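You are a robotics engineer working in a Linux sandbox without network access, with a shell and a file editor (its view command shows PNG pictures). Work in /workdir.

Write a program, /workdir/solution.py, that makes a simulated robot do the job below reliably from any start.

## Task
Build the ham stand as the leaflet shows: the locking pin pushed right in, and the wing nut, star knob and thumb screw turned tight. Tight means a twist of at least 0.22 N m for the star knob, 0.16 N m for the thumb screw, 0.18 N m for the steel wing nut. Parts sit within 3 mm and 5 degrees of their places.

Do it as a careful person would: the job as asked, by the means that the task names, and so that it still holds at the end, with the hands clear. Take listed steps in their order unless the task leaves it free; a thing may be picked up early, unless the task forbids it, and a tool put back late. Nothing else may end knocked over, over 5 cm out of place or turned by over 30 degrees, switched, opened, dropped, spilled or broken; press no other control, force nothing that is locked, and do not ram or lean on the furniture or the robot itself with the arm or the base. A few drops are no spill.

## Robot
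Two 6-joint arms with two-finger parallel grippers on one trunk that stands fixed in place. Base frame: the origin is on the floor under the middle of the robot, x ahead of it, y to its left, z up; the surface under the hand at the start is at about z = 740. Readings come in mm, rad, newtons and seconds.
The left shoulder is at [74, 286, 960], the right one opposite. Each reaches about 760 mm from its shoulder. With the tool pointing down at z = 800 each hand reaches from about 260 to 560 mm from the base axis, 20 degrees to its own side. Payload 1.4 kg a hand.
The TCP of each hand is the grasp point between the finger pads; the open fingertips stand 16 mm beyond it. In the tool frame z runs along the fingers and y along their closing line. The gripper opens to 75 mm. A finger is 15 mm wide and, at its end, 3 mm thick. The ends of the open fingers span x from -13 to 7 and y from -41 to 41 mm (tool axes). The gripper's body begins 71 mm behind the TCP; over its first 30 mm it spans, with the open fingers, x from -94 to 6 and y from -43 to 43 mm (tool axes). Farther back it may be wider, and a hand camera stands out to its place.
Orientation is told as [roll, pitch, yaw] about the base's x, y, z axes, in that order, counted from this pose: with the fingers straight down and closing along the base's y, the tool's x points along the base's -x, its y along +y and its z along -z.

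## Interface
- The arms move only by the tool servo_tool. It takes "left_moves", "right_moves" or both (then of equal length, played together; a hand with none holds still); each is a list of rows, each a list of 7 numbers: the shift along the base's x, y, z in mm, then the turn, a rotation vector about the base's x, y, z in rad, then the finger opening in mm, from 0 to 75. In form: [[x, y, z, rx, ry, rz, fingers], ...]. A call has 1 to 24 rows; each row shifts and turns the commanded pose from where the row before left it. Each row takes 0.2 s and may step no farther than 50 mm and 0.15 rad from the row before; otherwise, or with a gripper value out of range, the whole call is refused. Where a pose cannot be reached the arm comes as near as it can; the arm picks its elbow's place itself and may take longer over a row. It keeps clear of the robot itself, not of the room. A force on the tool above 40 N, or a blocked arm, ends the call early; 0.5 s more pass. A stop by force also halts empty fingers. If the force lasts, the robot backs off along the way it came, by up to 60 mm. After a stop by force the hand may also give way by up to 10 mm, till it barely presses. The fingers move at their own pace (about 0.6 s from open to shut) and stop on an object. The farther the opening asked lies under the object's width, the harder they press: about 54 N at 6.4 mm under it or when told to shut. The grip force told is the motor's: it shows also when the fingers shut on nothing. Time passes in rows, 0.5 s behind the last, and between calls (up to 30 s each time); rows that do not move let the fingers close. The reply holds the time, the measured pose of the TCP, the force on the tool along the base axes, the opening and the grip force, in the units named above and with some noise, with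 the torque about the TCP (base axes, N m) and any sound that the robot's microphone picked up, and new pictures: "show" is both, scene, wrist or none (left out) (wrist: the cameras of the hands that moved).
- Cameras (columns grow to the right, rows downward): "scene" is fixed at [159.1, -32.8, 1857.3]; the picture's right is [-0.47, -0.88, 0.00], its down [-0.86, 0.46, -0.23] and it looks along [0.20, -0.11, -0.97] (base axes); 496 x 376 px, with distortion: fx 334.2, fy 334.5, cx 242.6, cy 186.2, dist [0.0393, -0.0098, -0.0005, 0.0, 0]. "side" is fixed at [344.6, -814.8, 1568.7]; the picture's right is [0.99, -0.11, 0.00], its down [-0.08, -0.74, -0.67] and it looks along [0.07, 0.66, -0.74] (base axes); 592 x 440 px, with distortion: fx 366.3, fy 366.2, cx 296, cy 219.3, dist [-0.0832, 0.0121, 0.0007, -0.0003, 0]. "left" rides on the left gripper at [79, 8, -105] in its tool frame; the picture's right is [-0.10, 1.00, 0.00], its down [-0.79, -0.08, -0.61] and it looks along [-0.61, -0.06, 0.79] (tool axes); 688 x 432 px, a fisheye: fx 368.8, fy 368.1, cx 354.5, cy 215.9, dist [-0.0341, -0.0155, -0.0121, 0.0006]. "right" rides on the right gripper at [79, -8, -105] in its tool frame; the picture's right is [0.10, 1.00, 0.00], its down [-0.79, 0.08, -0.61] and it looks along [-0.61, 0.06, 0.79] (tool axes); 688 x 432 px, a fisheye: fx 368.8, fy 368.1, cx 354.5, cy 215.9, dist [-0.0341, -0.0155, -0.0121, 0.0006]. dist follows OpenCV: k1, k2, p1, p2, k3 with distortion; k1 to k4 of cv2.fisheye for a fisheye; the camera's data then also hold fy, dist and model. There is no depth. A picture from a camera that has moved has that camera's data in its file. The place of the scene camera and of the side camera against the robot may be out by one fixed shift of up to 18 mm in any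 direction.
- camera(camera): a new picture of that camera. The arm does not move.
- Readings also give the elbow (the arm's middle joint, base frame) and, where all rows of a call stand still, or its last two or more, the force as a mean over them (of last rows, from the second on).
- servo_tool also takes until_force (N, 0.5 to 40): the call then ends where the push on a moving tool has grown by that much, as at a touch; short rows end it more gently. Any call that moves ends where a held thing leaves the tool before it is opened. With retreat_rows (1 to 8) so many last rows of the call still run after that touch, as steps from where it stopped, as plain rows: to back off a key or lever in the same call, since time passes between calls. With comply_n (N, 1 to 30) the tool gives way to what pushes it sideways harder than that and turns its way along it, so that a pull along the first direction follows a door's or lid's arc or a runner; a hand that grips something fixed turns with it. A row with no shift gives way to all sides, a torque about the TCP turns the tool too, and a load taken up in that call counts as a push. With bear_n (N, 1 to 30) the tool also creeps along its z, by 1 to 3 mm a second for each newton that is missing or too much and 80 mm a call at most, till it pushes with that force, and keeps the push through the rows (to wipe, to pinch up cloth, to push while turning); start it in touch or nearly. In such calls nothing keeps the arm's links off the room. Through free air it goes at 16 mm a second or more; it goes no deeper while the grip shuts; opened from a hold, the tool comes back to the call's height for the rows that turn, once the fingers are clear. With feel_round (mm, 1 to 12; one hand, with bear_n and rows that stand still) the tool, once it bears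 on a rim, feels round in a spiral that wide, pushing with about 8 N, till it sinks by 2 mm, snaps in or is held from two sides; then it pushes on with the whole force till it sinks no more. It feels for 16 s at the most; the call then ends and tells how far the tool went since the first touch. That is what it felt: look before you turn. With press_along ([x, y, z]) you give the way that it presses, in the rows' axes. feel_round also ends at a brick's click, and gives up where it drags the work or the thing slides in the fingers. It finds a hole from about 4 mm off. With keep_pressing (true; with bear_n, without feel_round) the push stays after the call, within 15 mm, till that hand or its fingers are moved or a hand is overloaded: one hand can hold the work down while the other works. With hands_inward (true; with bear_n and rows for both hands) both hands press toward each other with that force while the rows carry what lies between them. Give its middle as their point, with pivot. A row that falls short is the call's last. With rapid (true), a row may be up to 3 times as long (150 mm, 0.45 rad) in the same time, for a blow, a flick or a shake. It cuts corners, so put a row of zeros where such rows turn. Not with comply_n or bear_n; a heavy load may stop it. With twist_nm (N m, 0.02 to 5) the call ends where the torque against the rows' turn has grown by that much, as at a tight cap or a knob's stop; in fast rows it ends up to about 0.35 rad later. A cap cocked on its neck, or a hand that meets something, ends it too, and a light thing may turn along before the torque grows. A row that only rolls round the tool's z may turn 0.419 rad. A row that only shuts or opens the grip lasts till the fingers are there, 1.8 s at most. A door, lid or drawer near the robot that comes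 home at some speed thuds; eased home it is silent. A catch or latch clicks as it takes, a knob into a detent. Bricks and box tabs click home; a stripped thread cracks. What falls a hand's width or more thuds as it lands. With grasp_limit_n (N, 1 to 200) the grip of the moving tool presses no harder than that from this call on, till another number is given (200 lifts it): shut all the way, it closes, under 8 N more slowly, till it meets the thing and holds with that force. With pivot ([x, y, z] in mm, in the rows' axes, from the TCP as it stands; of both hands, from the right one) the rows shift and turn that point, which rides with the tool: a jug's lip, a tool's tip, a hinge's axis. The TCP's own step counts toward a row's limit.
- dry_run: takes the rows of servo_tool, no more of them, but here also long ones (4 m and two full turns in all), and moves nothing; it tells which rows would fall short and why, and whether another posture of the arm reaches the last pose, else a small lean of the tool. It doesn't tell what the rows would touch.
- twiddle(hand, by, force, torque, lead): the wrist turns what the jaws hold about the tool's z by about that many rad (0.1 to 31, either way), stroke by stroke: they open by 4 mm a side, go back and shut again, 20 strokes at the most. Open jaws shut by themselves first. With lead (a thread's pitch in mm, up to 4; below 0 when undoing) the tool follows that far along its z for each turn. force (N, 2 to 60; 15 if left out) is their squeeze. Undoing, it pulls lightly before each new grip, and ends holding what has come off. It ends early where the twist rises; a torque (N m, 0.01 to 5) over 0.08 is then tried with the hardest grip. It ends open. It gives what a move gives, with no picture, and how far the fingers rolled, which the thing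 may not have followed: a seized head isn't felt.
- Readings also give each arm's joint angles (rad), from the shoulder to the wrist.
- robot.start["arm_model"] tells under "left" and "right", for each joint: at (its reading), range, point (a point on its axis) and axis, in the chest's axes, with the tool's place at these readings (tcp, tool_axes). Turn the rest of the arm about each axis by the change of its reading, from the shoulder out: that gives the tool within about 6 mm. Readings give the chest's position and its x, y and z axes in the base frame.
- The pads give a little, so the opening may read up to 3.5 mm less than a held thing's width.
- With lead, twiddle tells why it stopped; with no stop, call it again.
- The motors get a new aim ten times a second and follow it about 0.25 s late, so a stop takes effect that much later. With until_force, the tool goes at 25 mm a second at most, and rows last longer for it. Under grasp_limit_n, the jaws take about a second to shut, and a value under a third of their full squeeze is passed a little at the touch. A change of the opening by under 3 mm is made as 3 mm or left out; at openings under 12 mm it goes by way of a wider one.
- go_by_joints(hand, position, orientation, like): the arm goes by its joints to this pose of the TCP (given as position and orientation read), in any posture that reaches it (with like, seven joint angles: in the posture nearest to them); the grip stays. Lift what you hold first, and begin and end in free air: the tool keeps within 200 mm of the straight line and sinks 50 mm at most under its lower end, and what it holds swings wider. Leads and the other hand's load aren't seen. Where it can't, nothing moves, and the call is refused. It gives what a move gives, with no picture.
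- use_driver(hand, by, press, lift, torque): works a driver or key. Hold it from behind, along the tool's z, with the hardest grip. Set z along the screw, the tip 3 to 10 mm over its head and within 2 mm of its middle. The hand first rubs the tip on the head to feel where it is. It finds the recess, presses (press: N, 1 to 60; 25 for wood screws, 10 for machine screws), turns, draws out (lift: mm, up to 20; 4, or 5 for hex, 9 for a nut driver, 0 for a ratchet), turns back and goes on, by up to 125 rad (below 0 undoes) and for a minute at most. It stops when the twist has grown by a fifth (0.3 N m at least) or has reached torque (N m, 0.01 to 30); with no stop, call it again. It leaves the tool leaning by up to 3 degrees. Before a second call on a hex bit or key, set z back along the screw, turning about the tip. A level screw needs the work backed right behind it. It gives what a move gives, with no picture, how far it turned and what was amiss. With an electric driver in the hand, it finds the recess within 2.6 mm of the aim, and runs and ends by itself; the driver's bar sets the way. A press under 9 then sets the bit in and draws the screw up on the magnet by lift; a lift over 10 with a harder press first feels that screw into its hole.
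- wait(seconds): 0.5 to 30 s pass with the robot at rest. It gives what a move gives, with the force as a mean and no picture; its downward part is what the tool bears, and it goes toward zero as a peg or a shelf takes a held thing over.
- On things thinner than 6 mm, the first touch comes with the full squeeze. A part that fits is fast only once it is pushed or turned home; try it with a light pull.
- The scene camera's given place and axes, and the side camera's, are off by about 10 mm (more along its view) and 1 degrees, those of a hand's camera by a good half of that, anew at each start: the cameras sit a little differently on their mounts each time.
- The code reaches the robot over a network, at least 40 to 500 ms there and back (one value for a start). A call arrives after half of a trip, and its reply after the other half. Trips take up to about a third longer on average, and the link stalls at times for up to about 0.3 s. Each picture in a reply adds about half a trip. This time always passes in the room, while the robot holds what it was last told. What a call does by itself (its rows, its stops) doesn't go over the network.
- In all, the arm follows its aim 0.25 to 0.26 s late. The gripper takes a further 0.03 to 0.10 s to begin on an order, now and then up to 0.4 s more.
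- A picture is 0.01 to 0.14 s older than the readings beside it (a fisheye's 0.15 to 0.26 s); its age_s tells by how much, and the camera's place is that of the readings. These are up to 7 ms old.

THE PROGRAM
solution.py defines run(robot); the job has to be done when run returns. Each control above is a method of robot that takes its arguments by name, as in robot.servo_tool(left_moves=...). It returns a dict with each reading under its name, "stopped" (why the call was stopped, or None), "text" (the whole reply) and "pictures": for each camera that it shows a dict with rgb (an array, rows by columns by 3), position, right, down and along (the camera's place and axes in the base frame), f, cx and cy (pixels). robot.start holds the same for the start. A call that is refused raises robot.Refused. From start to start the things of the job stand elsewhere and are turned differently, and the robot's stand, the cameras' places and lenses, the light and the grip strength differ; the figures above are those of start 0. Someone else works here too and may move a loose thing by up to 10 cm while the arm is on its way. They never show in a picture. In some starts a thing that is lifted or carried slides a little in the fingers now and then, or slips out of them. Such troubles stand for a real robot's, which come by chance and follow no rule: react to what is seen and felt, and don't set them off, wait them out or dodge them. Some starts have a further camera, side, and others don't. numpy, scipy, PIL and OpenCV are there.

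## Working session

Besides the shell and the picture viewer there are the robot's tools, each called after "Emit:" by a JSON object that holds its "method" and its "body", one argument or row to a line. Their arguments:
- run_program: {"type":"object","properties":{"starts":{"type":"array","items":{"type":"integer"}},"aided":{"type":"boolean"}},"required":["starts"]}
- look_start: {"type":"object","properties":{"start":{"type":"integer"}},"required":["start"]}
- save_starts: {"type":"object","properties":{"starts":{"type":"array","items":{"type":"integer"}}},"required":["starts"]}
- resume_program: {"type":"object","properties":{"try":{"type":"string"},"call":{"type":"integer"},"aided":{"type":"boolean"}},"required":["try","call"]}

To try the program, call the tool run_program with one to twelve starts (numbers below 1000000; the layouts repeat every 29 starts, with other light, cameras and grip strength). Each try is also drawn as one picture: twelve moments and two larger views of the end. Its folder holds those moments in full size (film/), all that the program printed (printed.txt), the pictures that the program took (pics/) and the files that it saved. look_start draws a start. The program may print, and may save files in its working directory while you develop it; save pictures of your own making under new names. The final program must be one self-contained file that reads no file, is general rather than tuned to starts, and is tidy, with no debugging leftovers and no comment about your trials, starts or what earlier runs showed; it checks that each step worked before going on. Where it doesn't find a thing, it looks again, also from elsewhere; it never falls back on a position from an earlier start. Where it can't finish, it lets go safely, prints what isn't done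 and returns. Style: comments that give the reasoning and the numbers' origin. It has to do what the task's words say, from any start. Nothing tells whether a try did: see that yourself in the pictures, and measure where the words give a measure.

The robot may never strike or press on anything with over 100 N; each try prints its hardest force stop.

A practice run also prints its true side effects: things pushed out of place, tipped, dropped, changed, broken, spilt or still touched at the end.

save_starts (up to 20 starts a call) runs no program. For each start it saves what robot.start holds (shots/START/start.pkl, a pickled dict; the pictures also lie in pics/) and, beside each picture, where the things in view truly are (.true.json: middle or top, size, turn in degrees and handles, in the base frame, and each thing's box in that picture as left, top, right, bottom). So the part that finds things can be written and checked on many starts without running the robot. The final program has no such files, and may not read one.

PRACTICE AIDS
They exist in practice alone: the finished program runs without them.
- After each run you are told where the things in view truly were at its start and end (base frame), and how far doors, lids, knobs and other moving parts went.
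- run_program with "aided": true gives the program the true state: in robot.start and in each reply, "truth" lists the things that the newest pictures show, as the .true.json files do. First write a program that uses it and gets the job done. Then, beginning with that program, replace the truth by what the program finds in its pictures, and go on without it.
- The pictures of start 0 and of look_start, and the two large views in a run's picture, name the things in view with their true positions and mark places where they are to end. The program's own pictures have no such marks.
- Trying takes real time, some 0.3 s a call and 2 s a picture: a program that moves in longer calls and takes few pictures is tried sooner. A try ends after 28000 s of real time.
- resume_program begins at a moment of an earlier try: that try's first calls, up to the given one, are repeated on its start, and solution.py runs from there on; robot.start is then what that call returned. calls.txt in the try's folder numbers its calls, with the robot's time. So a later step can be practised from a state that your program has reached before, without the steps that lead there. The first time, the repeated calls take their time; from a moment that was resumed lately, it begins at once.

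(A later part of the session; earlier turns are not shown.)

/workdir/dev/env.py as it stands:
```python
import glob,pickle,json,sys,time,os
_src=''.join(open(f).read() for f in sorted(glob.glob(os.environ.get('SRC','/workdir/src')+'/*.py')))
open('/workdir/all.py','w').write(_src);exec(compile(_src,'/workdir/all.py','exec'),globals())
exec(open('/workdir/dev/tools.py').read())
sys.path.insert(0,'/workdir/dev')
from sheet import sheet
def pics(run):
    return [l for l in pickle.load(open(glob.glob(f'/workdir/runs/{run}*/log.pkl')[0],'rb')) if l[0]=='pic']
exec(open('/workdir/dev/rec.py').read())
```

```bash
cd /workdir; for k in 31 37 43 48 34 30 36; do echo "=== $k"; cut -c1-220 runs/066_start$k/log.txt | grep -v '^A step' | tail -n +9 | head -48; done
```

```text
=== 31
 rest 1,0,0 -0 | board 1,-1,3 -0 | g nut 0,-1,-0 -0 | right -0,0,0 2 | g pin -1,-2,-0 -1 | n arm -2,-3,0 -1 |  knob -4,-3,0 -29 |  ring 1,1,1 179 | screw -1,1,0 1 | aflet 2,5,4 0 | older 1,1,0 -0 n=11
[58] t=678  == ck begin0 call 58
confirm spiked rest 2 2 [119.1]
leg spiked rest 1.0 left w 40 skew 0.0 direct
[81] t=744  == ck hover0 call 81
helper cost 2.493737474073591
  aimed [20.4  0.4]
  touch [15.2  1.1]
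  felt [14.2  0.9]
enter 0 6.4 1.5 spiked rest in board [-114.3    0.    59. ] yaw 0 tilt 1 foot [773.0, 826.0]
sink 0 [1.4 1. ] lowest 0.0 spiked rest in board [-115.3    1.    49. ] yaw -1 tilt 0 foot [764.0, 814.0]
[101] t=804 spiked rest in board [-115.3    1.    49. ] yaw -1 tilt 0 foot [764.0, 814.0] == ck placed0 call 101
inspect spiked rest 2 2 [0.3 0.9] spiked rest in board [-115.3    1.    49. ] yaw -1 tilt 0 foot [764.0, 814.0]
[108] t=834  == ck begin1 call 108
confirm wing nut 2 2 [28.]
leg wing nut 6.5 left w 36 skew 0.0 handover
[138] TROUBLE the wing nut is not where it was close_on < take < fetch < bring < fit < attempt < persist
== ck trouble0 call 138
confirm board 2 2 [294.8   1.2]
confirm wing nut 2 2 [9.9]
leg wing nut 5.1 left w 36 skew 0.21 spot
[174] TROUBLE the grip on the wing nut is 9.0 mm wide close_on < take < fetch < bring < fit < attempt < persist
== ck trouble1 call 174
confirm board 2 2 [297.7  27.4]
confirm wing nut 1 2 [-16.5]
confirm wing nut 2 2 [-5.9]
leg wing nut 6.2 left w 36 skew 0.0 handover
[221] TROUBLE the wing nut is not where it was close_on < take < fetch < bring < fit < attempt < persist
== ck trouble2 call 221
confirm board 2 2 [271.9 -29.6]
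confirm wing nut 2 2 [10.6]
leg wing nut 7.3 left w 36 skew 0.0 handover
[263] TROUBLE the wing nut is not where it was close_on < take < fetch < bring < fit < attempt < persist
== ck trouble3 call 263
GIVING UP 4 attempts in a row have failed
calls 276 pics 0 real 1320 robot 440 clock 899.1
=== 37
 rest 1,2,0 -1 | board 1,-1,3 0 | g nut -0,-1,-0 -0 | right 0,2,0 -2 | g pin -2,-1,-0 -0 | n arm -1,-2,0 -0 |  knob 1,-3,0 -30 |  ring 0,1,1 180 | screw -1,1,0 -0 | aflet 2,-2,4 0 | older 1,4,0 -0 n=11
[57] t=674  == ck begin0 call 57
confirm spiked rest 2 2 [167.9]
leg spiked rest 0.5 left w 40 skew 0.0 direct
[77] t=741  == ck hover0 call 77
helper cost 1.2686638737448295
  aimed [23.   0.1]
  touch [18.1  3.8]
  felt [16.6  2.7]
enter 0 0.9 3.8 spiked rest in board [-118.1    1.9   64. ] yaw 1 tilt 2 foot [776.0, 832.0]
  aimed [21.8  2.5]
  touch [17.7  3. ]
  felt [13.5  0.7]
enter 1 12.9 1.6 spiked rest in board [-116.   -1.   52.] yaw 1 tilt 0 foot [766.0, 817.0]
sink 0 [3.3 1.4] lowest 0.0 spiked rest in board [-116.   -1.   50.] yaw 0 tilt 1 foot [764.0, 816.0]
sink 1 [1.8 0.7] lowest 0.0 spiked rest in board [-116.   -1.   50.] yaw 0 tilt 1 foot [764.0, 816.0]
[112] t=831 spiked rest in board [-116.   -1.   49.] yaw 0 tilt 0 foot [764.0, 814.0] == ck placed0 call 112
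inspect spiked rest 2 2 [0.5 1. ] spiked rest in board [-116.   -1.   49.] yaw 0 tilt 0 foot [764.0, 814.0]
[118] t=863  == ck begin1 call 118
confirm wing nut 2 2 [27.2]
leg wing nut 5.9 right w 36 skew 0.0 handover
[155] TROUBLE the wing nut is not where it was close_on < take < fetch < bring < fit < attempt < persist
== ck trouble0 call 155
[157] TROUBLE there is no place to put down the wing nut put_away < clear < persist
== ck trouble1 call 157
[157] TROUBLE there is no place to put down the wing nut put_away < clear < persist
== ck trouble2 call 157
[157] TROUBLE there is no place to put down the wing nut put_away < clear < persist
== ck trouble3 call 157
GIVING UP 4 attempts in a row have failed
calls 170 pics 0 real 1091 robot 281 clock 526.9
=== 43
 rest 0,1,0 0 | board -0,-1,3 0 | g nut 1,-1,-0 1 | right -0,1,0 -1 | g pin -0,-1,-0 -0 | n arm -1,-0,0 1 |  knob -0,-0,0 30 |  ring 1,1,1 180 | screw 0,-1,0 1 | aflet -0,3,4 1 | older -0,1,0 -0 n=11
[51] t=595  == ck begin0 call 51
confirm spiked rest 2 2 [174.2]
leg spiked rest 4.3 left w 40 skew 0.0 spot
leg spiked rest 0.8 left w 3 skew 0.0 direct
[92] TROUBLE the spiked rest is not where it was close_on < take < fetch < bring < fit < attempt < persist
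== ck trouble0 call 92
confirm board 2 2 [248.4  77. ]
confirm spiked rest 2 2 [145.6]
leg spiked rest 4.8 left w 40 skew 0.0 handover
[137] t=862  == ck hover0 call 137
helper cost 2.2023925968518956
  aimed [20.6  0.3]
  touch [16.1  1.2]
  felt [17.  1.]
enter 0 9.1 0.6 spiked rest in board [-115.   -1.   57.] yaw 0 tilt 1 foot [772.0, 823.0]
sink 0 [1.  0.5] lowest 0.0 spiked rest in board [-114.    0.   49.] yaw 0 tilt 1 foot [764.0, 815.0]
[158] t=919 spiked rest in board [-114.    0.   49.] yaw 0 tilt 0 foot [764.0, 814.0] == ck placed0 call 158
inspect spiked rest 2 2 [0.5 0.8] spiked rest in board [-114.    0.   49.] yaw 0 tilt 0 foot [764.0, 814.0]
[166] t=940  == ck begin1 call 166
confirm wing nut 2 2 [10.3]
leg wing nut 6.0 right w 36 skew 0.0 handover
[191] TROUBLE the wing nut is not where it was close_on < take < fetch < bring < fit < attempt < persist
== ck trouble1 call 191
confirm board 2 2 [318.9  -6.7]
confirm wing nut 2 2 [-1.4]
leg wing nut 6.1 right w 36 skew 0.0 handover
[231] TROUBLE the wing nut is not where it was close_on < take < fetch < bring < fit < attempt < persist
== ck trouble2 call 231
confirm board 2 2 [327.3 -12.8]
confirm wing nut 2 2 [0.]
[257] TROUBLE no hand can take the wing nut choose < fetch < bring < fit < attempt < persist
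== ck trouble3 call 257
confirm board 2 2 [283.1 -30.5]
confirm wing nut 2 2 [14.5]
[269] TROUBLE no hand can take the wing nut choose < fetch < bring < fit < attempt < persist
== ck trouble4 call 269
GIVING UP 4 attempts in a row have failed
calls 272 pics 0 real 1319 robot 460 clock 917.9
=== 48
prepare thumb screw 1.1
 rest 2,-3,0 -0 | board 1,-1,3 -1 | g nut 2,0,-0 -1 | right -3,-2,0 89 | g pin 1,1,-0 -1 | n arm -1,1,0 -0 |  knob -1,3,0 30 |  ring -3,-0,1 179 | screw 1,-2,-6 178 | aflet -1,3,4 2 | older -0,-1,0 -0 n=11
[65] t=966  == ck begin0 call 65
confirm spiked rest 1 2 [-26.5]
confirm spiked rest 2 2 [122.6]
leg spiked rest 6.6 left w 3 skew 0.0 spot
leg spiked rest 2.4 right w 40 skew 0.0 direct
[139] t=1125  == ck hover0 call 139
helper cost 2.694177127196047
  aimed [20.8  0.4]
  touch [17.4  0.7]
  felt [12.8  0.4]
enter 0 9.5 0.9 spiked rest in board [-115.3   -0.    58. ] yaw 0 tilt 2 foot [770.0, 826.0]
sink 0 [0.3 0.6] lowest 0.0 spiked rest in board [-115.3    1.    49. ] yaw 0 tilt 1 foot [764.0, 815.0]
[161] t=1173 spiked rest in board [-115.3    1.    49. ] yaw 0 tilt 0 foot [764.0, 814.0] == ck placed0 call 161
inspect spiked rest 2 2 [-0.   0.3] spiked rest in board [-115.3    1.    49. ] yaw 0 tilt 0 foot [764.0, 814.0]
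[168] t=1199  == ck begin1 call 168
confirm wing nut 2 2 [15.6]
leg wing nut 15.6 right w 36 skew 0.0 spot
leg wing nut 5.9 right w 36 skew 0.0 handover
recover right [ 0.    -0.022  0.033 -0.015  0.001  0.001]
[223] TROUBLE the wing nut is not where it was close_on < take < fetch < bring < fit < attempt < persist
== ck trouble0 call 223
confirm board 2 2 [234.1 -21.1]
confirm wing nut 2 2 [-6.]
leg wing nut 6.1 right w 36 skew 0.0 handover
[273] TROUBLE the wing nut is not where it was close_on < take < fetch < bring < fit < attempt < persist
== ck trouble1 call 273
confirm board 2 2 [203.7 -56.3]
confirm wing nut 2 2 [-2.8]
leg wing nut 7.2 right w 36 skew 0.0 handover
[311] TROUBLE the wing nut is not where it was close_on < take < fetch < bring < fit < attempt < persist
== ck trouble2 call 311
confirm board 2 2 [201.8 -64.4]
confirm wing nut 2 2 [-2.4]
leg wing nut 16.2 right w 36 skew 0.0 spot
[341] TROUBLE the grip on the wing nut is 2.0 mm wide close_on < take < fetch < bring < fit < attempt < persist
== ck trouble3 call 341
GIVING UP 4 attempts in a row have failed
calls 346 pics 0 real 1580 robot 504 clock 1040.5
=== 34
confirm thumb screw 2 2 [37.8]
 rest -0,0,0 -0 | board -0,-1,3 -0 | g nut 1,-0,-0 -1 | right 1,-1,0 -90 | g pin 1,0,-0 -1 | n arm -2,0,0 0 |  knob -2,-1,0 30 |  ring -0,0,1 180 | screw 2,-1,-0 -0 | aflet 1,1,4 -1 | older -2,-0,0 -0 n=11
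[61] t=843  == ck begin0 call 61
confirm spiked rest 2 2 [125.7]
leg spiked rest 0.8 left w 40 skew 0.0 direct
[76] t=881  == ck hover0 call 76
helper cost 0.716313537921853
  aimed [19.7  0.3]
  touch [18.8  3.8]
  felt [18.1  3.2]
enter 0 0.2 3.4 spiked rest in board [-115.    2.   65.] yaw 1 tilt 1 foot [779.0, 832.0]
  aimed [20.6  1.9]
  touch [16.7  2.8]
  felt [14.4  2.2]
enter 1 7.8 1.1 spiked rest in board [-114.   -1.   58.] yaw 1 tilt 1 foot [772.0, 825.0]
sink 0 [0.4 0.7] lowest 0.0 spiked rest in board [-115.   -1.   49.] yaw 0 tilt 0 foot [764.0, 814.0]
[109] t=956 spiked rest in board [-115.   -1.   49.] yaw 0 tilt 0 foot [764.0, 814.0] == ck placed0 call 109
inspect spiked rest 2 2 [0.3 0.8] spiked rest in board [-115.   -1.   49.] yaw 0 tilt 0 foot [764.0, 814.0]
[117] t=985  == ck begin1 call 117
confirm wing nut 2 2 [19.4]
leg wing nut 5.8 right w 36 skew 0.0 handover
[137] TROUBLE the wing nut is not where it was close_on < take < fetch < bring < fit < attempt < persist
== ck trouble0 call 137
confirm board 2 2 [201.3 -51.9]
confirm wing nut 2 2 [-2.5]
leg wing nut 6.9 right w 36 skew 0.0 spot
[174] TROUBLE the grip on the wing nut is 9.4 mm wide close_on < take < fetch < bring < fit < attempt < persist
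== ck trouble1 call 174
confirm board 2 2 [250.9 -29.8]
confirm wing nut 2 2 [-4.5]
leg wing nut 7.6 right w 36 skew 0.0 spot
  [207] STOP stopped in row 7 (right hand): the held thing left the tool; the commanded pose is now the measured one
[209] TROUBLE the wing nut has slipped out of the hand feel < send < timed < follow < travel < go < set_down < fetch < bring < fit < attempt < persist
== ck trouble2 call 209
confirm board 2 2 [293.1 -49.8]
recover left [ 0.006 -0.02   0.025 -0.024  0.007  0.   ]
confirm wing nut 2 2 [11.8]
[236] TROUBLE no hand can take the wing nut choose < fetch < bring < fit < attempt < persist
== ck trouble3 call 236
GIVING UP 4 attempts in a row have failed
calls 239 pics 0 real 1391 robot 351 clock 740.2
=== 30
 rest 0,2,0 -0 | board 1,-0,3 0 | g nut 1,0,-0 1 | right -0,1,0 -83 | g pin -1,-2,-0 0 | n arm -1,-2,0 0 |  knob 0,-2,0 -30 |  ring 0,1,1 180 | screw -1,-0,0 -1 | aflet -5,0,4 3 | older 0,1,0 0 n=11
[59] t=663  == ck begin0 call 59
confirm spiked rest 2 2 [200.5]
leg spiked rest 4.2 left w 40 skew 0.0 spot
leg spiked rest 0.6 left w 3 skew 0.0 direct
[85] TROUBLE the spiked rest is not where it was close_on < take < fetch < bring < fit < attempt < persist
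== ck trouble0 call 85
confirm board 2 2 [284.2  68.4]
confirm spiked rest 2 2 [131.6]
leg spiked rest 1.7 left w 3 skew 0.0 direct
[115] t=836  == ck hover0 call 115
helper cost 3.370108389009323
  aimed [19.8  0.5]
  touch [17.2  0.6]
  felt [18.   1.4]
enter 0 2.8 0.9 spiked rest in board [-114.7   -1.    63. ] yaw 0 tilt 1 foot [777.0, 829.0]
enter 0 4.6 1.3 spiked rest in board [-114.7   -1.    61. ] yaw 0 tilt 1 foot [775.0, 828.0]
sink 0 [1.1 0.7] lowest 0.0 spiked rest in board [-115.6    0.1   49. ] yaw 0 tilt 0 foot [764.0, 815.0]
[141] t=897 spiked rest in board [-115.6    0.1   49. ] yaw 0 tilt 0 foot [764.0, 814.0] == ck placed0 call 141
inspect spiked rest 2 2 [0.6 0.6] spiked rest in board [-115.6    0.1   49. ] yaw 0 tilt 0 foot [764.0, 814.0]
[147] t=917  == ck begin1 call 147
confirm wing nut 2 2 [17.3]
leg wing nut 6.1 left w 36 skew 0.0 direct
[171] t=973  == ck hover1 call 171
helper cost 4.497285396162898
  aimed [19.   0.8]
  touch [15.6  2. ]
  felt [13.5  1.5]
enter 0 0.6 4.2 wing nut in board [-64.7   5.8  52. ] yaw 177 tilt 14 foot [780.0, 805.0]
  aimed [18.6  2.1]
  touch [14.3  3.1]
  felt [14.5  3. ]
enter 1 0.3 3.2 wing nut in board [-67.3   1.   53. ] yaw 177 tilt 13 foot [781.0, 805.0]
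  aimed [18.2  2.3]
  touch [15.8  2. ]
  felt [12.6  4.7]
enter 2 4.4 5.2 wing nut in board [-63.5   7.7  47. ] yaw 177 tilt 13 foot [775.0, 800.0]
helper cost 7.024405155103877
  aimed [17.4  0.1]
  touch [14.9  1.9]
  felt [12.8  0.8]
enter 3 4.0 2.5 wing nut in board [-69.6   7.3  49. ] yaw 178 tilt 16 foot [777.0, 802.0]
sink 0 [7.7 4.4] lowest 6.0 wing nut in board [-66.5   8.   46. ] yaw 178 tilt 16 foot [774.0, 798.0]
[228] t=1097 wing nut in board [-65.1  11.9  38. ] yaw -180 tilt 0 foot [767.0, 788.0] == ck placed1 call 228
stroke left 97 lean 30 op 34.7 0.0 [5.7 1.1] -0.01 34.7 
[255] TROUBLE the grip on the wing nut is 0.0 mm wide close_on < grip < stroke < finish < attempt < persist
== ck trouble1 call 255
back off [-1.467]
=== 36
 rest -0,0,0 -0 | board 1,-0,3 0 | g nut 1,-1,-0 -2 | right 0,-1,0 81 | g pin 0,-0,-0 -0 | n arm 0,0,0 0 |  knob -2,1,0 -29 |  ring -1,0,1 179 | screw 1,-1,0 0 | aflet -3,1,4 0 | older -0,0,0 -0 n=11
[51] t=667  == ck begin0 call 51
confirm spiked rest 2 2 [158.1]
leg spiked rest 1.9 right w 3 skew 0.0 direct
[62] TROUBLE the spiked rest is not where it was close_on < take < fetch < bring < fit < attempt < persist
== ck trouble0 call 62
confirm board 2 2 [304.9 101.9]
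confirm spiked rest 2 2 [110.3]
leg spiked rest 4.1 left w 40 skew 0.0 spot
leg spiked rest 0.3 left w 3 skew 0.0 direct
[107] t=828  == ck hover0 call 107
helper cost 1.3810289420537385
recover right [-0.002  0.012 -0.035  0.02  -0.002 -0.004]
  aimed [21.1  0.3]
  touch [18.2  1.2]
  felt [14.9  0.3]
enter 0 8.0 1.1 spiked rest in board [-113.9   -0.1   58. ] yaw 0 tilt 0 foot [773.0, 824.0]
sink 0 [1.  0.8] lowest 0.0 spiked rest in board [-114.    -1.1   50. ] yaw 0 tilt 0 foot [764.0, 815.0]
[129] t=875 spiked rest in board [-113.9   -0.1   49. ] yaw 0 tilt 0 foot [764.0, 814.0] == ck placed0 call 129
inspect spiked rest 2 2 [0.4 1.1] spiked rest in board [-113.9   -0.1   49. ] yaw 0 tilt 0 foot [764.0, 814.0]
[137] t=897  == ck begin1 call 137
confirm wing nut 2 2 [18.4]
leg wing nut 6.1 right w 36 skew 0.0 handover
[155] TROUBLE the wing nut is not where it was close_on < take < fetch < bring < fit < attempt < persist
== ck trouble1 call 155
confirm board 2 2 [274.6 -10.6]
confirm wing nut 2 2 [-5.4]
leg wing nut 6.3 right w 36 skew 0.0 handover
[194] TROUBLE the wing nut is not where it was close_on < take < fetch < bring < fit < attempt < persist
== ck trouble2 call 194
confirm board 2 2 [303.5  24. ]
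confirm wing nut 2 2 [0.4]
[221] TROUBLE no hand can take the wing nut choose < fetch < bring < fit < attempt < persist
== ck trouble3 call 221
confirm board 2 2 [247.8 -18.1]
confirm wing nut 2 2 [-1.7]
leg wing nut 7.4 right w 36 skew 0.0 spot
leg wing nut 6.9 right w 36 skew 0.0 direct
[278] t=1280  == ck hover1 call 278
helper cost 3.105431102592968
  aimed [18.7  0.3]
  touch [16.3  2. ]
  felt [11.8  2. ]
enter 0 6.3 1.7 wing nut in board [-68.6  -0.6  46. ] yaw -7 tilt 1 foot [775.0, 797.0]
sink 0 [6.3 1. ] lowest 6.0 wing nut in board [-67.5   0.2  44. ] yaw -7 tilt 0 foot [773.0, 794.0]
[298] t=1323 wing nut in board [-67.5   0.2  44. ] yaw -7 tilt 0 foot [773.0, 794.0] == ck placed1 call 298
stroke right 183 lean 0 op 2.3 0.0 [5.9 0.4] 0.01 2.3 
stroke right 183 lean 0 op 2.5 -0.5 [6.5 0.2] -0.02 0.04 0.05 0.05 0.02 0.03 0.05 0.02 0.04 0.04 0.07 0.03 0.04 0.06 -0.02 0.04 0.03 0.04 -0.00 -0.01 0.01 0.02 -0.01 0.04 -0.01 -0.01 -0.04 0.02 -0.04 -0.01 -0.00 0.02 -0.
```

```bash
cd /workdir; for k in 36; do echo "=== $k"; cut -c1-220 runs/066_start$k/log.txt | grep -v '^A step' | tail -n +56; done;  for k in 40 39; do echo "=== $k"; cut -c1-170 runs/066_start$k/log.txt | grep -v '^A step\|^  aimed\|^  touch\|^  felt\|^== ck\|^prepare' ; done
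```

```text
=== 36
stroke right 183 lean 0 op 2.5 -0.5 [6.5 0.2] -0.02 0.04 0.05 0.05 0.02 0.03 0.05 0.02 0.04 0.04 0.07 0.03 0.04 0.06 -0.02 0.04 0.03 0.04 -0.00 -0.01 0.01 0.02 -0.01 0.04 -0.01 -0.01 -0.04 0.02 -0.04 -0.01 -0.00 0.02 -0.
 -0.04 2.5 
stroke right 149 lean 0 op 34.6 -0.15 [6.1 0. ] -0.06 -0.03 -0.04 -0.04 -0.01 -0.01 -0.04  [405] STOP stopped in row 18 (right hand): the torque grew by the amount asked; the commanded pose is now the measured one
 -0.09 34.6 
stroke right 155 lean 0 op 2.3 0.1 [5.8 0.2] -0.02 0.02 -0.02 0.00 -0.03 -0.01 0.02 0.00 2.3 
stroke right 178 lean 0 op 2.5 0.53 [5.6 0.3] -0.01 2.5 
stroke right 178 lean 0 op 2.5 1.03 [5.2 0.3] 0.00 2.5 
stroke right 183 lean 0 op 2.3 1.53 [4.7 0.2] 0.00 2.3 
stroke right 178 lean 0 op 2.5 1.03 [5.  0.4] 0.01 2.5 
stroke right 183 lean 0 op 2.3 1.52 [4.4 0.3] 0.00 2.3 
stroke right 178 lean 0 op 2.5 1.03 [5.  0.4] 0.01 2.5 
stroke right 183 lean 0 op 2.3 1.52 [4.4 0.4] 0.04 2.3 
stroke right 178 lean 0 op 2.3 1.03 [4.9 0.5] 0.03 2.5 
stroke right 183 lean 0 op 2.5 1.52 [4.3 0.5]  [525] STOP stopped in row 24 (right hand): the torque grew by the amount asked; the commanded pose is now the measured one
 -0.06 2.5 
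stroke right 166 lean 0 op 34.9 1.81 [3.9 0.4] -0.01 -0.04 -0.01 -0.02 -0.01 -0.05 -0.02  [547] STOP stopped in row 6 (right hand): the held thing left the tool; the commanded pose is now the measured one
 -0.14[549] TROUBLE the pads have slid off the wing nut stroke < finish < attempt < persist
== ck trouble4 call 549
GIVING UP 4 attempts in a row have failed
calls 554 pics 0 real 1723 robot 784 clock 1390.0
=== 40
 rest -0,2,0 -0 | board -0,-0,3 -1 | g nut -0,0,-0 -1 | right 1,-0,0 -7 | g pin 1,-0,-0 -0 | n arm 0,-1,0 0 |  knob -1,0,0 -29 |  ring -0,0,1 180 | screw 0,-1,0 -1 | afle
[51] t=647  == ck begin0 call 51
confirm spiked rest 2 2 [142.3]
leg spiked rest 4.3 left w 40 skew 0.0 spot
leg spiked rest 0.8 left w 3 skew 0.0 direct
[90] t=760  == ck hover0 call 90
helper cost 2.137611774374178
enter 0 8.5 0.5 spiked rest in board [-116.    0.   58.] yaw -1 tilt 0 foot [772.0, 823.0]
sink 0 [0.8 0.3] lowest 0.0 spiked rest in board [-115.    1.   49.] yaw -1 tilt 0 foot [764.0, 814.0]
[110] t=806 spiked rest in board [-115.    1.   49.] yaw -1 tilt 0 foot [764.0, 814.0] == ck placed0 call 110
inspect spiked rest 2 2 [0.5 0.8] spiked rest in board [-115.    1.   49.] yaw -1 tilt 0 foot [764.0, 814.0]
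[119] t=836  == ck begin1 call 119
confirm wing nut 2 2 [22.4]
leg wing nut 6.3 right w 36 skew 0.0 direct
[143] t=904  == ck hover1 call 143
helper cost 5.257962323390975
enter 0 7.4 0.8 wing nut in board [-68.   1.  45.] yaw 177 tilt 2 foot [773.0, 796.0]
sink 0 [6.5 0.3] lowest 6.0 wing nut in board [-68.   1.  44.] yaw 177 tilt 0 foot [773.0, 794.0]
[164] t=959 wing nut in board [-68.   1.  44.] yaw 177 tilt 0 foot [773.0, 794.0] == ck placed1 call 164
stroke left 92 lean 23 op 34.6 0.0 [7.1 0.4] 0.01 34.6 
stroke left 92 lean 30 op 2.3 0.26 [5.7 0. ] -0.07 2.3 
stroke left 92 lean 30 op 34.6 0.52 [5.6 0.1] -0.01 34.6 
stroke left 86 lean 30 op 2.6 0.77 [5.2 0. ] -0.06 2.6 
stroke left 92 lean 30 op 35.0 1.0 [5.1 0.1] -0.01 35.0 
stroke left 92 lean 30 op 2.6 1.26 [5.2 0.3] -0.05 2.6 
stroke left 92 lean 30 op 34.6 1.51 [4.8 0.2] 0.08 34.6 
stroke left 86 lean 30 op 2.6 1.76 [4.2 0. ] -0.03 2.6 
stroke left 92 lean 23 op 34.6 2.01 [4.3 0.1] 0.04 34.6 
stroke left 92 lean 30 op 2.3 2.26 [3.7 0. ] -0.06 2.3 
stroke left 92 lean 30 op 35.0 2.52 [3.7 0.1]  [282] STOP stopped in row 22 (left hand): the torque grew by the amount asked; the commanded pose is now the measured one
 -0.03 35.0 
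stroke left 86 lean 30 op 2.3 2.77 [3.2 0. ] 0.04 0.07 0.01 0.04 0.02 -0.00 0.02 -0.02 2.3 
stroke left 92 lean 30 op 34.6 3.01 [3.2 0.1] 0.08 34.6 
stroke left 86 lean 30 op 2.6 3.26 [2.7 0. ] -0.02 2.6 
stroke left 92 lean 23 op 34.6 3.51 [2.8 0.1] 0.03 34.6 
stroke left 92 lean 30 op 2.6 3.76 [2.2 0. ] -0.01 2.6 
stroke left 92 lean 30 op 34.6 4.02 [2.3 0.2]  [359] STOP stopped in row 22 (left hand): the torque grew by the amount asked; the commanded pose is now the measured one
 -0.04 34.6 
stroke left 80 lean 23 op 2.6 4.27 [1.7 0. ] 0.06 0.07 0.05 0.02 0.03 0.06 0.01 0.00 -0.02 2.6 
stroke left 92 lean 23 op 35.0 4.49 [1.8 0. ] 0.07 35.0 
stroke left 97 lean 30 op 2.3 4.74 [1.3 0. ] -0.04 2.3 
stroke left 86 lean 23 op 34.6 5.02 [1.3 0.1] 0.02 34.6 
stroke left 86 lean 23 op 2.6 5.25 [0.7 0. ] -0.04 2.6 
stroke left 69 lean 15 op 35.0 5.5 [0.6 0. ] 0.03 35.0 
stroke left 109 lean 23 op 2.3 5.68 [0.3 0. ] 0.01 -0.05 -0.03 0.00 -0.01 -0.08 -0.00 2.3 
stroke left 40 lean 15 op 34.6 5.99 [0.1 0. ] 0.07 0.14 0.17 0.11 0.18 0.20 0.21 0.22 0.28 0.29 0.29 0.36 34.6 TIGHT
[487] t=1437  == ck begin2 call 487
confirm upright 3 3 [163.4 154.9]
leg upright 0.4 right w 30 skew 0.0 direct
[507] t=1474  == ck hover2 call 507
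helper cost 1.075503509784579
enter 0 3.1 1.0 upright in board [150.  -1. 152.] yaw -179 tilt 0 foot [800.0, 985.0]
sink 0 [29.6  1.3] lowest 0.0 upright in board [150.  -1. 145.] yaw -180 tilt 0 foot [792.0, 977.0]
sink 0 [2.4 0.8] lowest 0.0 upright in board [150.  -1. 118.] yaw -180 tilt 0 foot [765.0, 950.0]
sink 0 [1.1 0.9] lowest 0.0 upright in board [150.  -1. 117.] yaw -180 tilt 0 foot [764.0, 949.0]
[537] t=1534 upright in board [150.  -1. 116.] yaw -180 tilt 0 foot [764.0, 949.0] == ck placed2 call 537
inspect upright 2 2 [-0.   0.2] upright in board [150.  -1. 116.] yaw -180 tilt 0 foot [764.0, 949.0]
[545] t=1564  == ck begin3 call 545
swing options [(np.float64(1.7), 0)]
confirm locking pin 2 2 [41.]
leg locking pin 1.1 right w 21.6 skew 0.0 direct
[584] t=1639  == ck hover3 call 584
helper cost 2.498352402148225
enter 0 8.1 1.9 locking pin in board [149. -71.  44.] yaw -1 tilt 0 foot [773.0, 795.0]
sink 0 [1.  0.9] lowest 0.0 locking pin in board [149. -19.  44.] yaw -1 tilt 1 foot [772.0, 795.0]
[610] t=1692 locking pin in board [149. -20.  44.] yaw -1 tilt 1 foot [772.0, 796.0] == ck placed3 call 610
inspect locking pin 2 2 [0.4 0.5] locking pin in board [149. -20.  44.] yaw -1 tilt 1 foot [772.0, 796.0]
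[616] t=1715  == ck begin4 call 616
confirm wooden arm 2 2 [179.2 111.3]
leg wooden arm 5.5 right w 40 skew 0.0 handover
[657] t=1790  == ck hover4 call 657
helper cost 0.5047224129504904
enter 0 10.0 1.1 wooden arm in board [108.   0. 194.] yaw 0 tilt 179 foot [924.0, 945.0]
sink 0 [-0.9  0.6] lowest 0.0 wooden arm in board [109.  -1. 184.] yaw -1 tilt 179 foot [914.0, 935.0]
[681] t=1827 wooden arm in board [108.  -1. 183.] yaw 0 tilt 177 foot [909.0, 936.0] == ck placed4 call 681
inspect wooden arm 0 0 [-0.2  0.2] wooden arm in board [108.  -1. 183.] yaw 0 tilt 177 foot [909.0, 936.0]
inspect wooden arm 0 0 [-0.2  0.2] wooden arm in board [108.  -1. 183.] yaw 0 tilt 177 foot [909.0, 936.0]
inspect wooden arm 0 0 [-0.2  0.2] wooden arm in board [108.  -1. 183.] yaw 0 tilt 177 foot [909.0, 936.0]
[681] TROUBLE the wooden arm is not home attempt < persist
confirm board 2 2 [283.5  19.5]
[771] TROUBLE the wooden arm is not found locate < bring < fit < attempt < persist
confirm board 2 2 [304.2 -21. ]
[856] TROUBLE the wooden arm is not found locate < bring < fit < attempt < persist
confirm board 2 2 [272.9  15.1]
[939] TROUBLE the wooden arm is not found locate < bring < fit < attempt < persist
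GIVING UP 4 attempts in a row have failed
calls 941 pics 0 real 2354 robot 1305 clock 2522.4
=== 39
 rest 1,2,0 -0 | board 2,1,3 -1 | g nut 2,-1,-0 -1 | right -1,-2,0 43 | g pin -1,-1,-0 -1 | n arm 0,-2,0 0 |  knob -2,-0,0 29 |  ring -1,1,1 179 | screw 0,0,0 -1 | aflet 
[52] t=756  == ck begin0 call 52
confirm spiked rest 2 2 [140.]
leg spiked rest 4.1 left w 40 skew 0.0 spot
leg spiked rest 0.6 left w 3 skew 0.0 direct
[97] t=866  == ck hover0 call 97
helper cost 1.2552788715787964
enter 0 0.4 4.1 spiked rest in board [-119.2    2.8   66. ] yaw 0 tilt 1 foot [780.0, 832.0]
enter 1 8.4 1.0 spiked rest in board [-115.1    1.    57. ] yaw 0 tilt 1 foot [771.0, 824.0]
sink 0 [0.8 0.7] lowest 0.0 spiked rest in board [-115.1    2.    49. ] yaw 0 tilt 0 foot [764.0, 815.0]
[137] t=946 spiked rest in board [-115.1    2.    49. ] yaw 0 tilt 0 foot [764.0, 814.0] == ck placed0 call 137
inspect spiked rest 2 2 [0.1 0.2] spiked rest in board [-115.1    2.    49. ] yaw 0 tilt 0 foot [764.0, 814.0]
[142] t=966  == ck begin1 call 142
confirm wing nut 2 2 [26.7]
leg wing nut 7.0 right w 36 skew 0.0 spot
leg wing nut 6.1 left w 36 skew 0.0 handover
[203] TROUBLE the wing nut is not where it was close_on < take < fetch < bring < fit < attempt < persist
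confirm board 2 2 [284.3 -34.5]
confirm wing nut 2 2 [5.6]
leg wing nut 7.6 left w 36 skew 0.0 spot
leg wing nut 6.0 left w 36 skew 0.0 direct
[269] t=1222  == ck hover1 call 269
helper cost 5.8002962757051915
enter 0 0.9 5.6 wing nut in board [-71.1   2.5  52. ] yaw -167 tilt 0 foot [781.0, 803.0]
enter 1 1.0 1.5 wing nut in board [-67.9  -3.4  52. ] yaw -166 tilt 1 foot [781.0, 803.0]
enter 2 2.2 3.6 wing nut in board [-67.1   0.7  51. ] yaw -166 tilt 1 foot [780.0, 802.0]
enter 2 1.5 5.1 wing nut in board [-67.1   1.7  51. ] yaw -166 tilt 1 foot [780.0, 802.0]
helper cost 4.153493001225754
recover right [ 0.001 -0.016  0.027 -0.026 -0.     0.001]
enter 3 0.9 2.6 wing nut in board [-67.1   1.7  51. ] yaw -166 tilt 4 foot [779.0, 803.0]
enter 4 1.8 1.9 wing nut in board [-67.1   2.7  51. ] yaw -167 tilt 3 foot [779.0, 802.0]
enter 5 8.0 0.8 wing nut in board [-68.   -0.4  44. ] yaw -168 tilt 0 foot [773.0, 794.0]
sink 0 [6.9 0.9] lowest 6.0 wing nut in board [-68.   -0.4  44. ] yaw -166 tilt 0 foot [773.0, 794.0]
[355] t=1410 wing nut in board [-68.   -0.4  44. ] yaw -166 tilt 0 foot [773.0, 794.0] == ck placed1 call 355
stroke right 132 lean 30 op 2.4 -0.02 [6.4 0.5] -0.04 2.4 
stroke right 97 lean 30 op 34.8 0.34 [5.7 0. ] 0.03 34.8 
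stroke right 86 lean 23 op 2.4 0.61 [5.4 0. ] -0.04 2.4 
stroke right 97 lean 30 op 34.8 0.84 [5.2 0. ] 0.01 34.8 
stroke right 92 lean 30 op 2.4 1.12 [4.9 0. ] -0.02 2.4 
stroke right 92 lean 38 op 34.8 1.37 [4.7 0. ] 0.03 34.8 
stroke right 80 lean 23 op 2.4 1.62 [4.4 0. ] -0.05 2.4 
stroke right 97 lean 30 op 34.8 1.84 [4.2 0. ] 0.07 34.8 
stroke right 92 lean 30 op 2.4 2.11 [3.9 0. ] -0.04 2.4 
stroke right 92 lean 30 op 34.8 2.36 [3.7 0. ] 0.01 34.8 
stroke right 80 lean 23 op 2.4 2.62 [3.4 0.3] -0.02 2.4 
stroke right 103 lean 38 op 34.8 2.83 [3.2 0. ] 0.01 34.8 
stroke right 92 lean 38 op 2.4 3.12 [2.9 0. ] -0.01 2.4 
stroke right 92 lean 38 op 34.8 3.36 [2.7 0. ] 0.02 34.8 
stroke right 80 lean 23 op 2.4 3.62 [2.4 0. ] -0.03 2.4 
stroke right 97 lean 30 op 34.8 3.84 [2.2 0. ] 0.04 35.0 
stroke right 92 lean 30 op 2.4 4.11 [1.8 0.1] -0.04 2.4 
stroke right 92 lean 30 op 34.8 4.36 [1.7 0. ] 0.03 34.8 
stroke right 80 lean 23 op 2.4 4.62 [1.4 0. ] -0.01 2.4 
stroke right 103 lean 38 op 34.8 4.83 [1.2 0. ] 0.02 34.8 
stroke right 92 lean 38 op 2.6 5.12 [0.9 0. ] -0.02 2.4 
stroke right 86 lean 30 op 34.8 5.37 [0.6 0. ] 0.02 34.8 
stroke right 80 lean 23 op 2.4 5.61 [0.4 0. ] -0.04 2.4 
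stroke right 97 lean 23 op 34.8 5.83 [0.2 0. ] 0.05 0.02 0.00 0.02 0.05 0.07 0.09 0.18 0.23 0.22 0.29 0.29 0.29 0.36 0.37 34.8 TIGHT
[653] t=1807  == ck begin2 call 653
confirm upright 3 3 [203.9 191.4]
leg upright 4.4 left w 30 skew 0.0 spot
leg upright 0.3 right w 30 skew 0.0 direct
[702] t=1878  == ck hover2 call 702
helper cost 1.5116572523294507
enter 0 4.0 0.7 upright in board [151.2  -0.1 152. ] yaw -179 tilt 1 foot [800.0, 985.0]
sink 0 [-0.7  2. ] lowest 0.0 upright in board [150.2  -0.1 117. ] yaw -179 tilt 0 foot [764.0, 949.0]
[727] t=1933 upright in board [149.2   0.8 116. ] yaw -180 tilt 0 foot [764.0, 949.0] == ck placed2 call 727
inspect upright 2 2 [0.3 0.1] upright in board [149.2   0.8 116. ] yaw -180 tilt 0 foot [764.0, 949.0]
[734] t=1952  == ck begin3 call 734
swing options [(np.float64(1.8), 0)]
confirm locking pin 2 2 [68.3]
leg locking pin 5.0 right w 7.6 skew 0.0 spot
leg locking pin 1.1 right w 21.6 skew 0.0 direct
[775] t=2014  == ck hover3 call 775
helper cost 2.55584935571283
enter 0 -0.3 4.6 locking pin in board [145.3 -77.5  43. ] yaw 1 tilt 1 foot [772.0, 794.0]
enter 1 7.2 1.9 locking pin in board [149.9 -70.3  43. ] yaw 0 tilt 1 foot [772.0, 795.0]
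sink 0 [-0.1  2.6] lowest 0.0 locking pin in board [150.1 -17.2  43. ] yaw 1 tilt 1 foot [772.0, 795.0]
[813] t=2092 locking pin in board [150.2 -18.2  44. ] yaw 0 tilt 2 foot [772.0, 796.0] == ck placed3 call 813
inspect locking pin 2 2 [-0.5  1.3] locking pin in board [150.2 -18.2  44. ] yaw 0 tilt 2 foot [772.0, 796.0]
[820] t=2113  == ck begin4 call 820
confirm wooden arm 2 2 [92.6 46.4]
leg wooden arm 4.2 right w 40 skew 0.0 spot
leg wooden arm 1.4 right w 40 skew 0.0 direct
recover right [-0.012  0.001 -0.026  0.022 -0.006 -0.011]
[860] t=2177  == ck hover4 call 860
helper cost 2.9506065507524335
enter 0 15.0 2.6 wooden arm in board [111.    2.8 188. ] yaw -1 tilt 2 foot [916.0, 939.0]
sink 0 [1.6 2.8] lowest 0.0 wooden arm in board [111.    2.8 185. ] yaw -1 tilt 2 foot [914.0, 936.0]
[884] t=2222 wooden arm in board [107.1   0.6 183. ] yaw 0 tilt 3 foot [909.0, 936.0] == ck placed4 call 884
inspect wooden arm 2 2 [-0.3  0.5] wooden arm in board [107.1   0.6 183. ] yaw 0 tilt 3 foot [909.0, 936.0]
[893] t=2237  == ck begin5 call 893
confirm star knob 2 2 [ 37.7 -12.5]
leg star knob 0.4 right w 37.6 skew 0.0 direct
[911] t=2267  == ck hover5 call 911
helper cost 6.818646380345554
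enter 0 6.7 4.6 star knob in board [146.2  -0.3 213. ] yaw -150 tilt 1 foot [941.0, 965.0]
enter 1 7.3 3.2 star knob in board [146.3  -1.3 213. ] yaw -151 tilt 2 foot [941.0, 965.0]
sink 0 [7.7 3.3] lowest 7.5 star knob in board [146.2  -0.3 213. ] yaw -151 tilt 1 foot [941.0, 965.0]
[947] t=2340 star knob in board [147.2   0.7 213. ] yaw -151 tilt 1 foot [941.0, 965.0] == ck placed5 call 947
stroke right 120 lean 38 op 34.1 -0.0 [6.8 2. ] 0.00 34.1 
stroke right 120 lean 75 op 34.1 0.34 [6.9 0.3] -0.01 34.1 
stroke right 126 lean 38 op 34.1 0.65 [6.4 0.3]  [980] STOP stopped in row 16 (right hand): the torque grew by the amount asked; the commanded pose is now the measured on
 -0.05 34.1 
stroke right 120 lean 45 op 34.3 0.83 [6.1 0.3] 0.03 0.07 0.05 0.07 0.05 0.03 0.01 0.03 -0.01 34.1 
stroke right 120 lean 38 op 34.1 1.17 [5.7 0.4] 0.04 34.1 
stroke right 120 lean 38 op 34.1 1.51 [5.3 0.3]  [1023] STOP stopped in row 18 (right hand): the torque grew by the amount asked; the commanded pose is now the measured o
 -0.02 34.1 
stroke right 103 lean 38 op 34.1 1.71 [5.1 0.4] 0.03 -0.00 0.03 0.00 0.05 -0.00 0.08 0.03 34.1 
stroke right 120 lean 38 op 34.1 2.0 [4.7 0.3] 0.01 34.1 
stroke right 120 lean 75 op 34.1 2.33 [4.3 0.2] 0.07 34.1 
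stroke right 120 lean 38 op 34.1 2.67 [3.8 0.3] -0.00 34.1 
stroke right 120 lean 38 op 34.1 3.0 [3.4 0.3]  [1092] STOP stopped in row 18 (right hand): the torque grew by the amount asked; the commanded pose is now the measured on
 -0.05 34.1 
stroke right 103 lean 38 op 34.1 3.21 [3.2 0.4] 0.02 -0.00 0.01 -0.03 0.00 0.06 0.02 0.03 34.1 
stroke right 120 lean 38 op 34.1 3.5 [2.7 0.3]  [1125] STOP stopped in row 19 (right hand): the torque grew by the amount asked; the commanded pose is now the measured on
 -0.04 34.1 
stroke right 103 lean 38 op 34.1 3.71 [2.6 0.4] 0.01 0.02 -0.00 -0.03 0.05 -0.01 0.01 0.08 34.1 
stroke right 120 lean 38 op 34.1 4.0 [2.1 0.4]  [1158] STOP stopped in row 16 (right hand): the torque grew by the amount asked; the commanded pose is now the measured on
 -0.09 34.1 
stroke right 115 lean 38 op 34.1 4.19 [1.9 0.3] -0.02 0.02 -0.02 0.01 0.05 0.01 0.03 0.03 34.1 
stroke right 120 lean 45 op 34.1 4.5 [1.5 0.3] 0.01 34.1 
stroke right 120 lean 38 op 34.1 4.84 [1.  0.3]  [1205] STOP stopped in row 16 (right hand): the torque grew by the amount asked; the commanded pose is now the measured o
 -0.08 34.1 
stroke right 120 lean 45 op 34.1 4.99 [0.8 0.3] -0.01 -0.02 -0.01 -0.02 -0.02 -0.01 -0.05 -0.02 -0.04 -0.00 34.1 
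stroke right 126 lean 68 op 34.3 5.31 [0.5 0.3]  [1239] STOP stopped in row 15 (right hand): the torque grew by the amount asked; the commanded pose is now the measured o
 -0.11 34.1 
stroke right 138 lean 53 op 34.1 5.46 [0.4 0.3] -0.05 -0.04 -0.04 0.02 -0.01 0.01 34.1 
stroke right 92 lean 60 op 34.1 5.84 [0.2 0. ] 0.01 -0.01 -0.02 0.01 0.02 0.04 0.07 0.12 0.19 0.23 0.30 0.35 0.42 34.1 TIGHT
[1288] t=2936  == ck begin6 call 1288
confirm hoof ring 2 2 [97.4]
leg hoof ring 4.2 left w 22 skew 0.0 handover
[1328] t=3016  == ck hover6 call 1328
helper cost 2.121794116743858
enter 0 11.4 0.3 hoof ring in board [ 66.    1.5 233. ] yaw -179 tilt 1 foot [920.0, 1026.0]
sink 0 [1.2 1.2] lowest 0.0 hoof ring in board [ 67.    2.5 226. ] yaw -180 tilt 1 foot [914.0, 1019.0]
[1349] t=3074 hoof ring in board [ 66.    2.5 226. ] yaw -180 tilt 1 foot [913.0, 1019.0] == ck placed6 call 1349
inspect hoof ring 2 2 [-0.3  0.1] hoof ring in board [ 66.    2.5 226. ] yaw -180 tilt 1 foot [913.0, 1019.0]
[1356] t=3088  == ck begin7 call 1356
recover left [ 0.003 -0.031  0.022 -0.017  0.004 -0.004]
confirm thumb screw 2 2 [43.6]
[1366] TROUBLE no hand can take the thumb screw choose < fetch < bring < fit < attempt < persist
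confirm board 2 2 [256.8 -71.9]
inspect hoof ring 2 2 [-0.2  0.3] hoof ring in board [ 66.    2.5 226. ] yaw -180 tilt 1 foot [913.0, 1019.0]
confirm thumb screw 2 2 [34.9]
[1389] TROUBLE no hand can take the thumb screw choose < fetch < bring < fit < attempt < persist
confirm board 2 2 [254.4 -47.3]
inspect hoof ring 2 2 [-0.5  0.4] hoof ring in board [ 66.    2.5 226. ] yaw -180 tilt 1 foot [913.0, 1019.0]
confirm thumb screw 2 2 [32.3]
[1411] TROUBLE no hand can take the thumb screw choose < fetch < bring < fit < attempt < persist
confirm board 2 2 [257.8 -48.1]
inspect hoof ring 2 2 [-1.3  0.6] hoof ring in board [ 66.    2.5 226. ] yaw -180 tilt 1 foot [913.0, 1019.0]
confirm thumb screw 2 2 [29.5]
[1428] TROUBLE no hand can take the thumb screw choose < fetch < bring < fit < attempt < persist
GIVING UP 4 attempts in a row have failed
calls 1431 pics 0 real 3271 robot 2116 clock 3632.6
```

```bash
cd /workdir; cat dev/show.py dev/notes.py dev/w1.py; export OMP_NUM_THREADS=1; python dev/notes.py 066_start31 122 140; python dev/notes.py 066_start34 125 140;  python dev/notes.py 066_start36 55 64; python dev/notes.py 066_start43 86 93
```

```text
# show.py RUN [kind] call... : overlays of the fits at these calls
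from env import *
run=glob.glob(f'/workdir/runs/{sys.argv[1]}*')[0];RP=Replay(sys.argv[1]+'*');log=RP.all;N=pickle.load(open(run+'/notes.pkl','rb'));K=all_kinds();out=[]
args=sys.argv[2:];focus=None;cols=3;size=(480,400);pad=25;thin=1
while args and not args[0].isdigit():
    a=args.pop(0)
    if a=='big': cols=2;size=(720,560)
    elif a=='full': focus='full';cols=2;size=(688,432)
    elif a.startswith('pad'): pad=int(a[3:])
    elif a=='raw': thin=10**6
    else: focus=a
for c in map(int,args):
    notes={n[2]:n for n in N if n[0]==c}
    for name,p in RP.undo(log[c][2])['pictures'].items():
        v=View(p);items=[]
        for n in notes.values():
            items.append((K[n[2]].model,n[3],[(fingers(round(n[6]*2)/2),n[5],.5)]+[(K[o[2]].model,o[3],-.3) for o in notes.values() if o is not n]))
        crop=(0,0,688,432) if focus=='full' or not items else None
        for n,it in zip(notes.values(),items):
            if focus and focus in n[2]:
                A=Edges(v,*it,2).pixels
                if len(A): crop=(*np.maximum(A.min(0)-pad,0).astype(int),*np.minimum(A.max(0)+pad,v.size).astype(int))
        out.append(overlay(v,items,crop=crop,size=size,thin=thin,label=f'{c} '+' '.join(n[4].split(':')[1].split(' d')[0] for n in notes.values())))
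sheet(out,min(cols,len(out)))
import pickle,glob,sys
for r in sorted(glob.glob(f'/workdir/runs/{sys.argv[1]}*/notes.pkl')):
    a,b=(int(sys.argv[2]),int(sys.argv[3])) if len(sys.argv)>2 else (0,1e9)
    print(r[14:-10],' | '.join(n[4] for n in pickle.load(open(r,'rb')) if '0.00/0' not in n[4] and a<=n[0]<=b))
# w1.py RUN kind a b : truth of a thing along the calls, with forces
from env import *
R=Replay(sys.argv[1]);kinds=[k for k in all_kinds().values() if any(w in k.name for w in sys.argv[2].split(','))]
a,b=int(sys.argv[3]),int(sys.argv[4])
for i,(n,kw,r) in enumerate(R.all[:b]):
    for t in r.get('truth',[]): R.truth[t['name']]=t
    if i>=a:
        h='left' if 'left_moves' in kw or kw.get('hand')=='left' else 'right'
        rows=kw.get(h+'_moves') or []
        print(i,n[:5],h[0],len(rows),'pic' if r['pictures'] else '   ',np.round(r[h+'_position']),'op',r[h+'_opening'],np.round(r[h+'_ft_force']),(r.get('stopped') or '')[:40],*( [tr(R,k) for k in kinds] if r['pictures'] else []), [x for x in r['text'].splitlines() if 'sound' in x.lower() or 'hear' in x.lower()] or '')
066_start31 l125:oard 0.56/141/3 d1.3/0.2 | l125: nut 0.54/91/9 d3.3/0.4 | l125: nut 0.55/91/1 d3.2/0.4 | l132: nut 0.53/88/4 d1.9/2.5 | l132: nut 0.54/87/1 d1.9/4.8 | l132:oard 0.58/205/4 d2.2/0.4 | l135: nut 0.47/87/4 d0.6/2.8 | l135: nut 0.48/87/1 d3.2/5.6 | l135:oard 0.67/396/5 d2.9/0.5 | r138:oard 0.64/700/14 d0.7/0.7 | r138: nut 0.59/6/1 d1.1/0.1
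066_start34 r125:oard 0.64/436/4 d2.7/0.4 | r125: nut 0.48/77/3 d3.7/0.1 | r125: nut 0.49/77/1 d3.9/0.3 | r128:oard 0.62/375/1 d0.4/0.1 | r128: nut 0.52/90/1 d2.7/0.1 | r128: nut 0.53/90/1 d2.9/0.5 | r133: nut 0.52/86/1 d1.4/1.2 | r133: nut 0.51/87/1 d3.1/1.9 | r133:oard 0.63/477/2 d1.7/0.2 | r135: nut 0.46/85/0 d0.0/0.3 | r135: nut 0.46/85/0 d0.0/0.5 | r135:oard 0.71/514/4 d1.4/0.1 | l137:oard 0.78/158/4 d3.4/0.5 | l137: nut 0.35/5/0 d0.1/0.0
066_start36 l57:rest 0.60/326/1 d1.7/0.5 | l57:rest 0.60/326/0 d0.1/0.1 | l57:rest 0.56/360/1 d1.1/0.2 | l57:rest 0.56/360/0 d0.2/0.0 | r62:rest 0.08/305/4 d6.9/0.8 | r62:rest 0.09/290/5 d11.2/2.3
066_start43 l89:oard 0.82/93/1 d1.4/0.3 | l89:rest 0.49/352/1 d0.8/0.2 | l89:rest 0.47/350/1 d1.3/0.2 | l92:oard 0.70/77/1 d1.2/0.2 | l92:rest 0.05/290/5 d1.2/0.3 | l92:rest 0.10/290/4 d7.3/1.8
```

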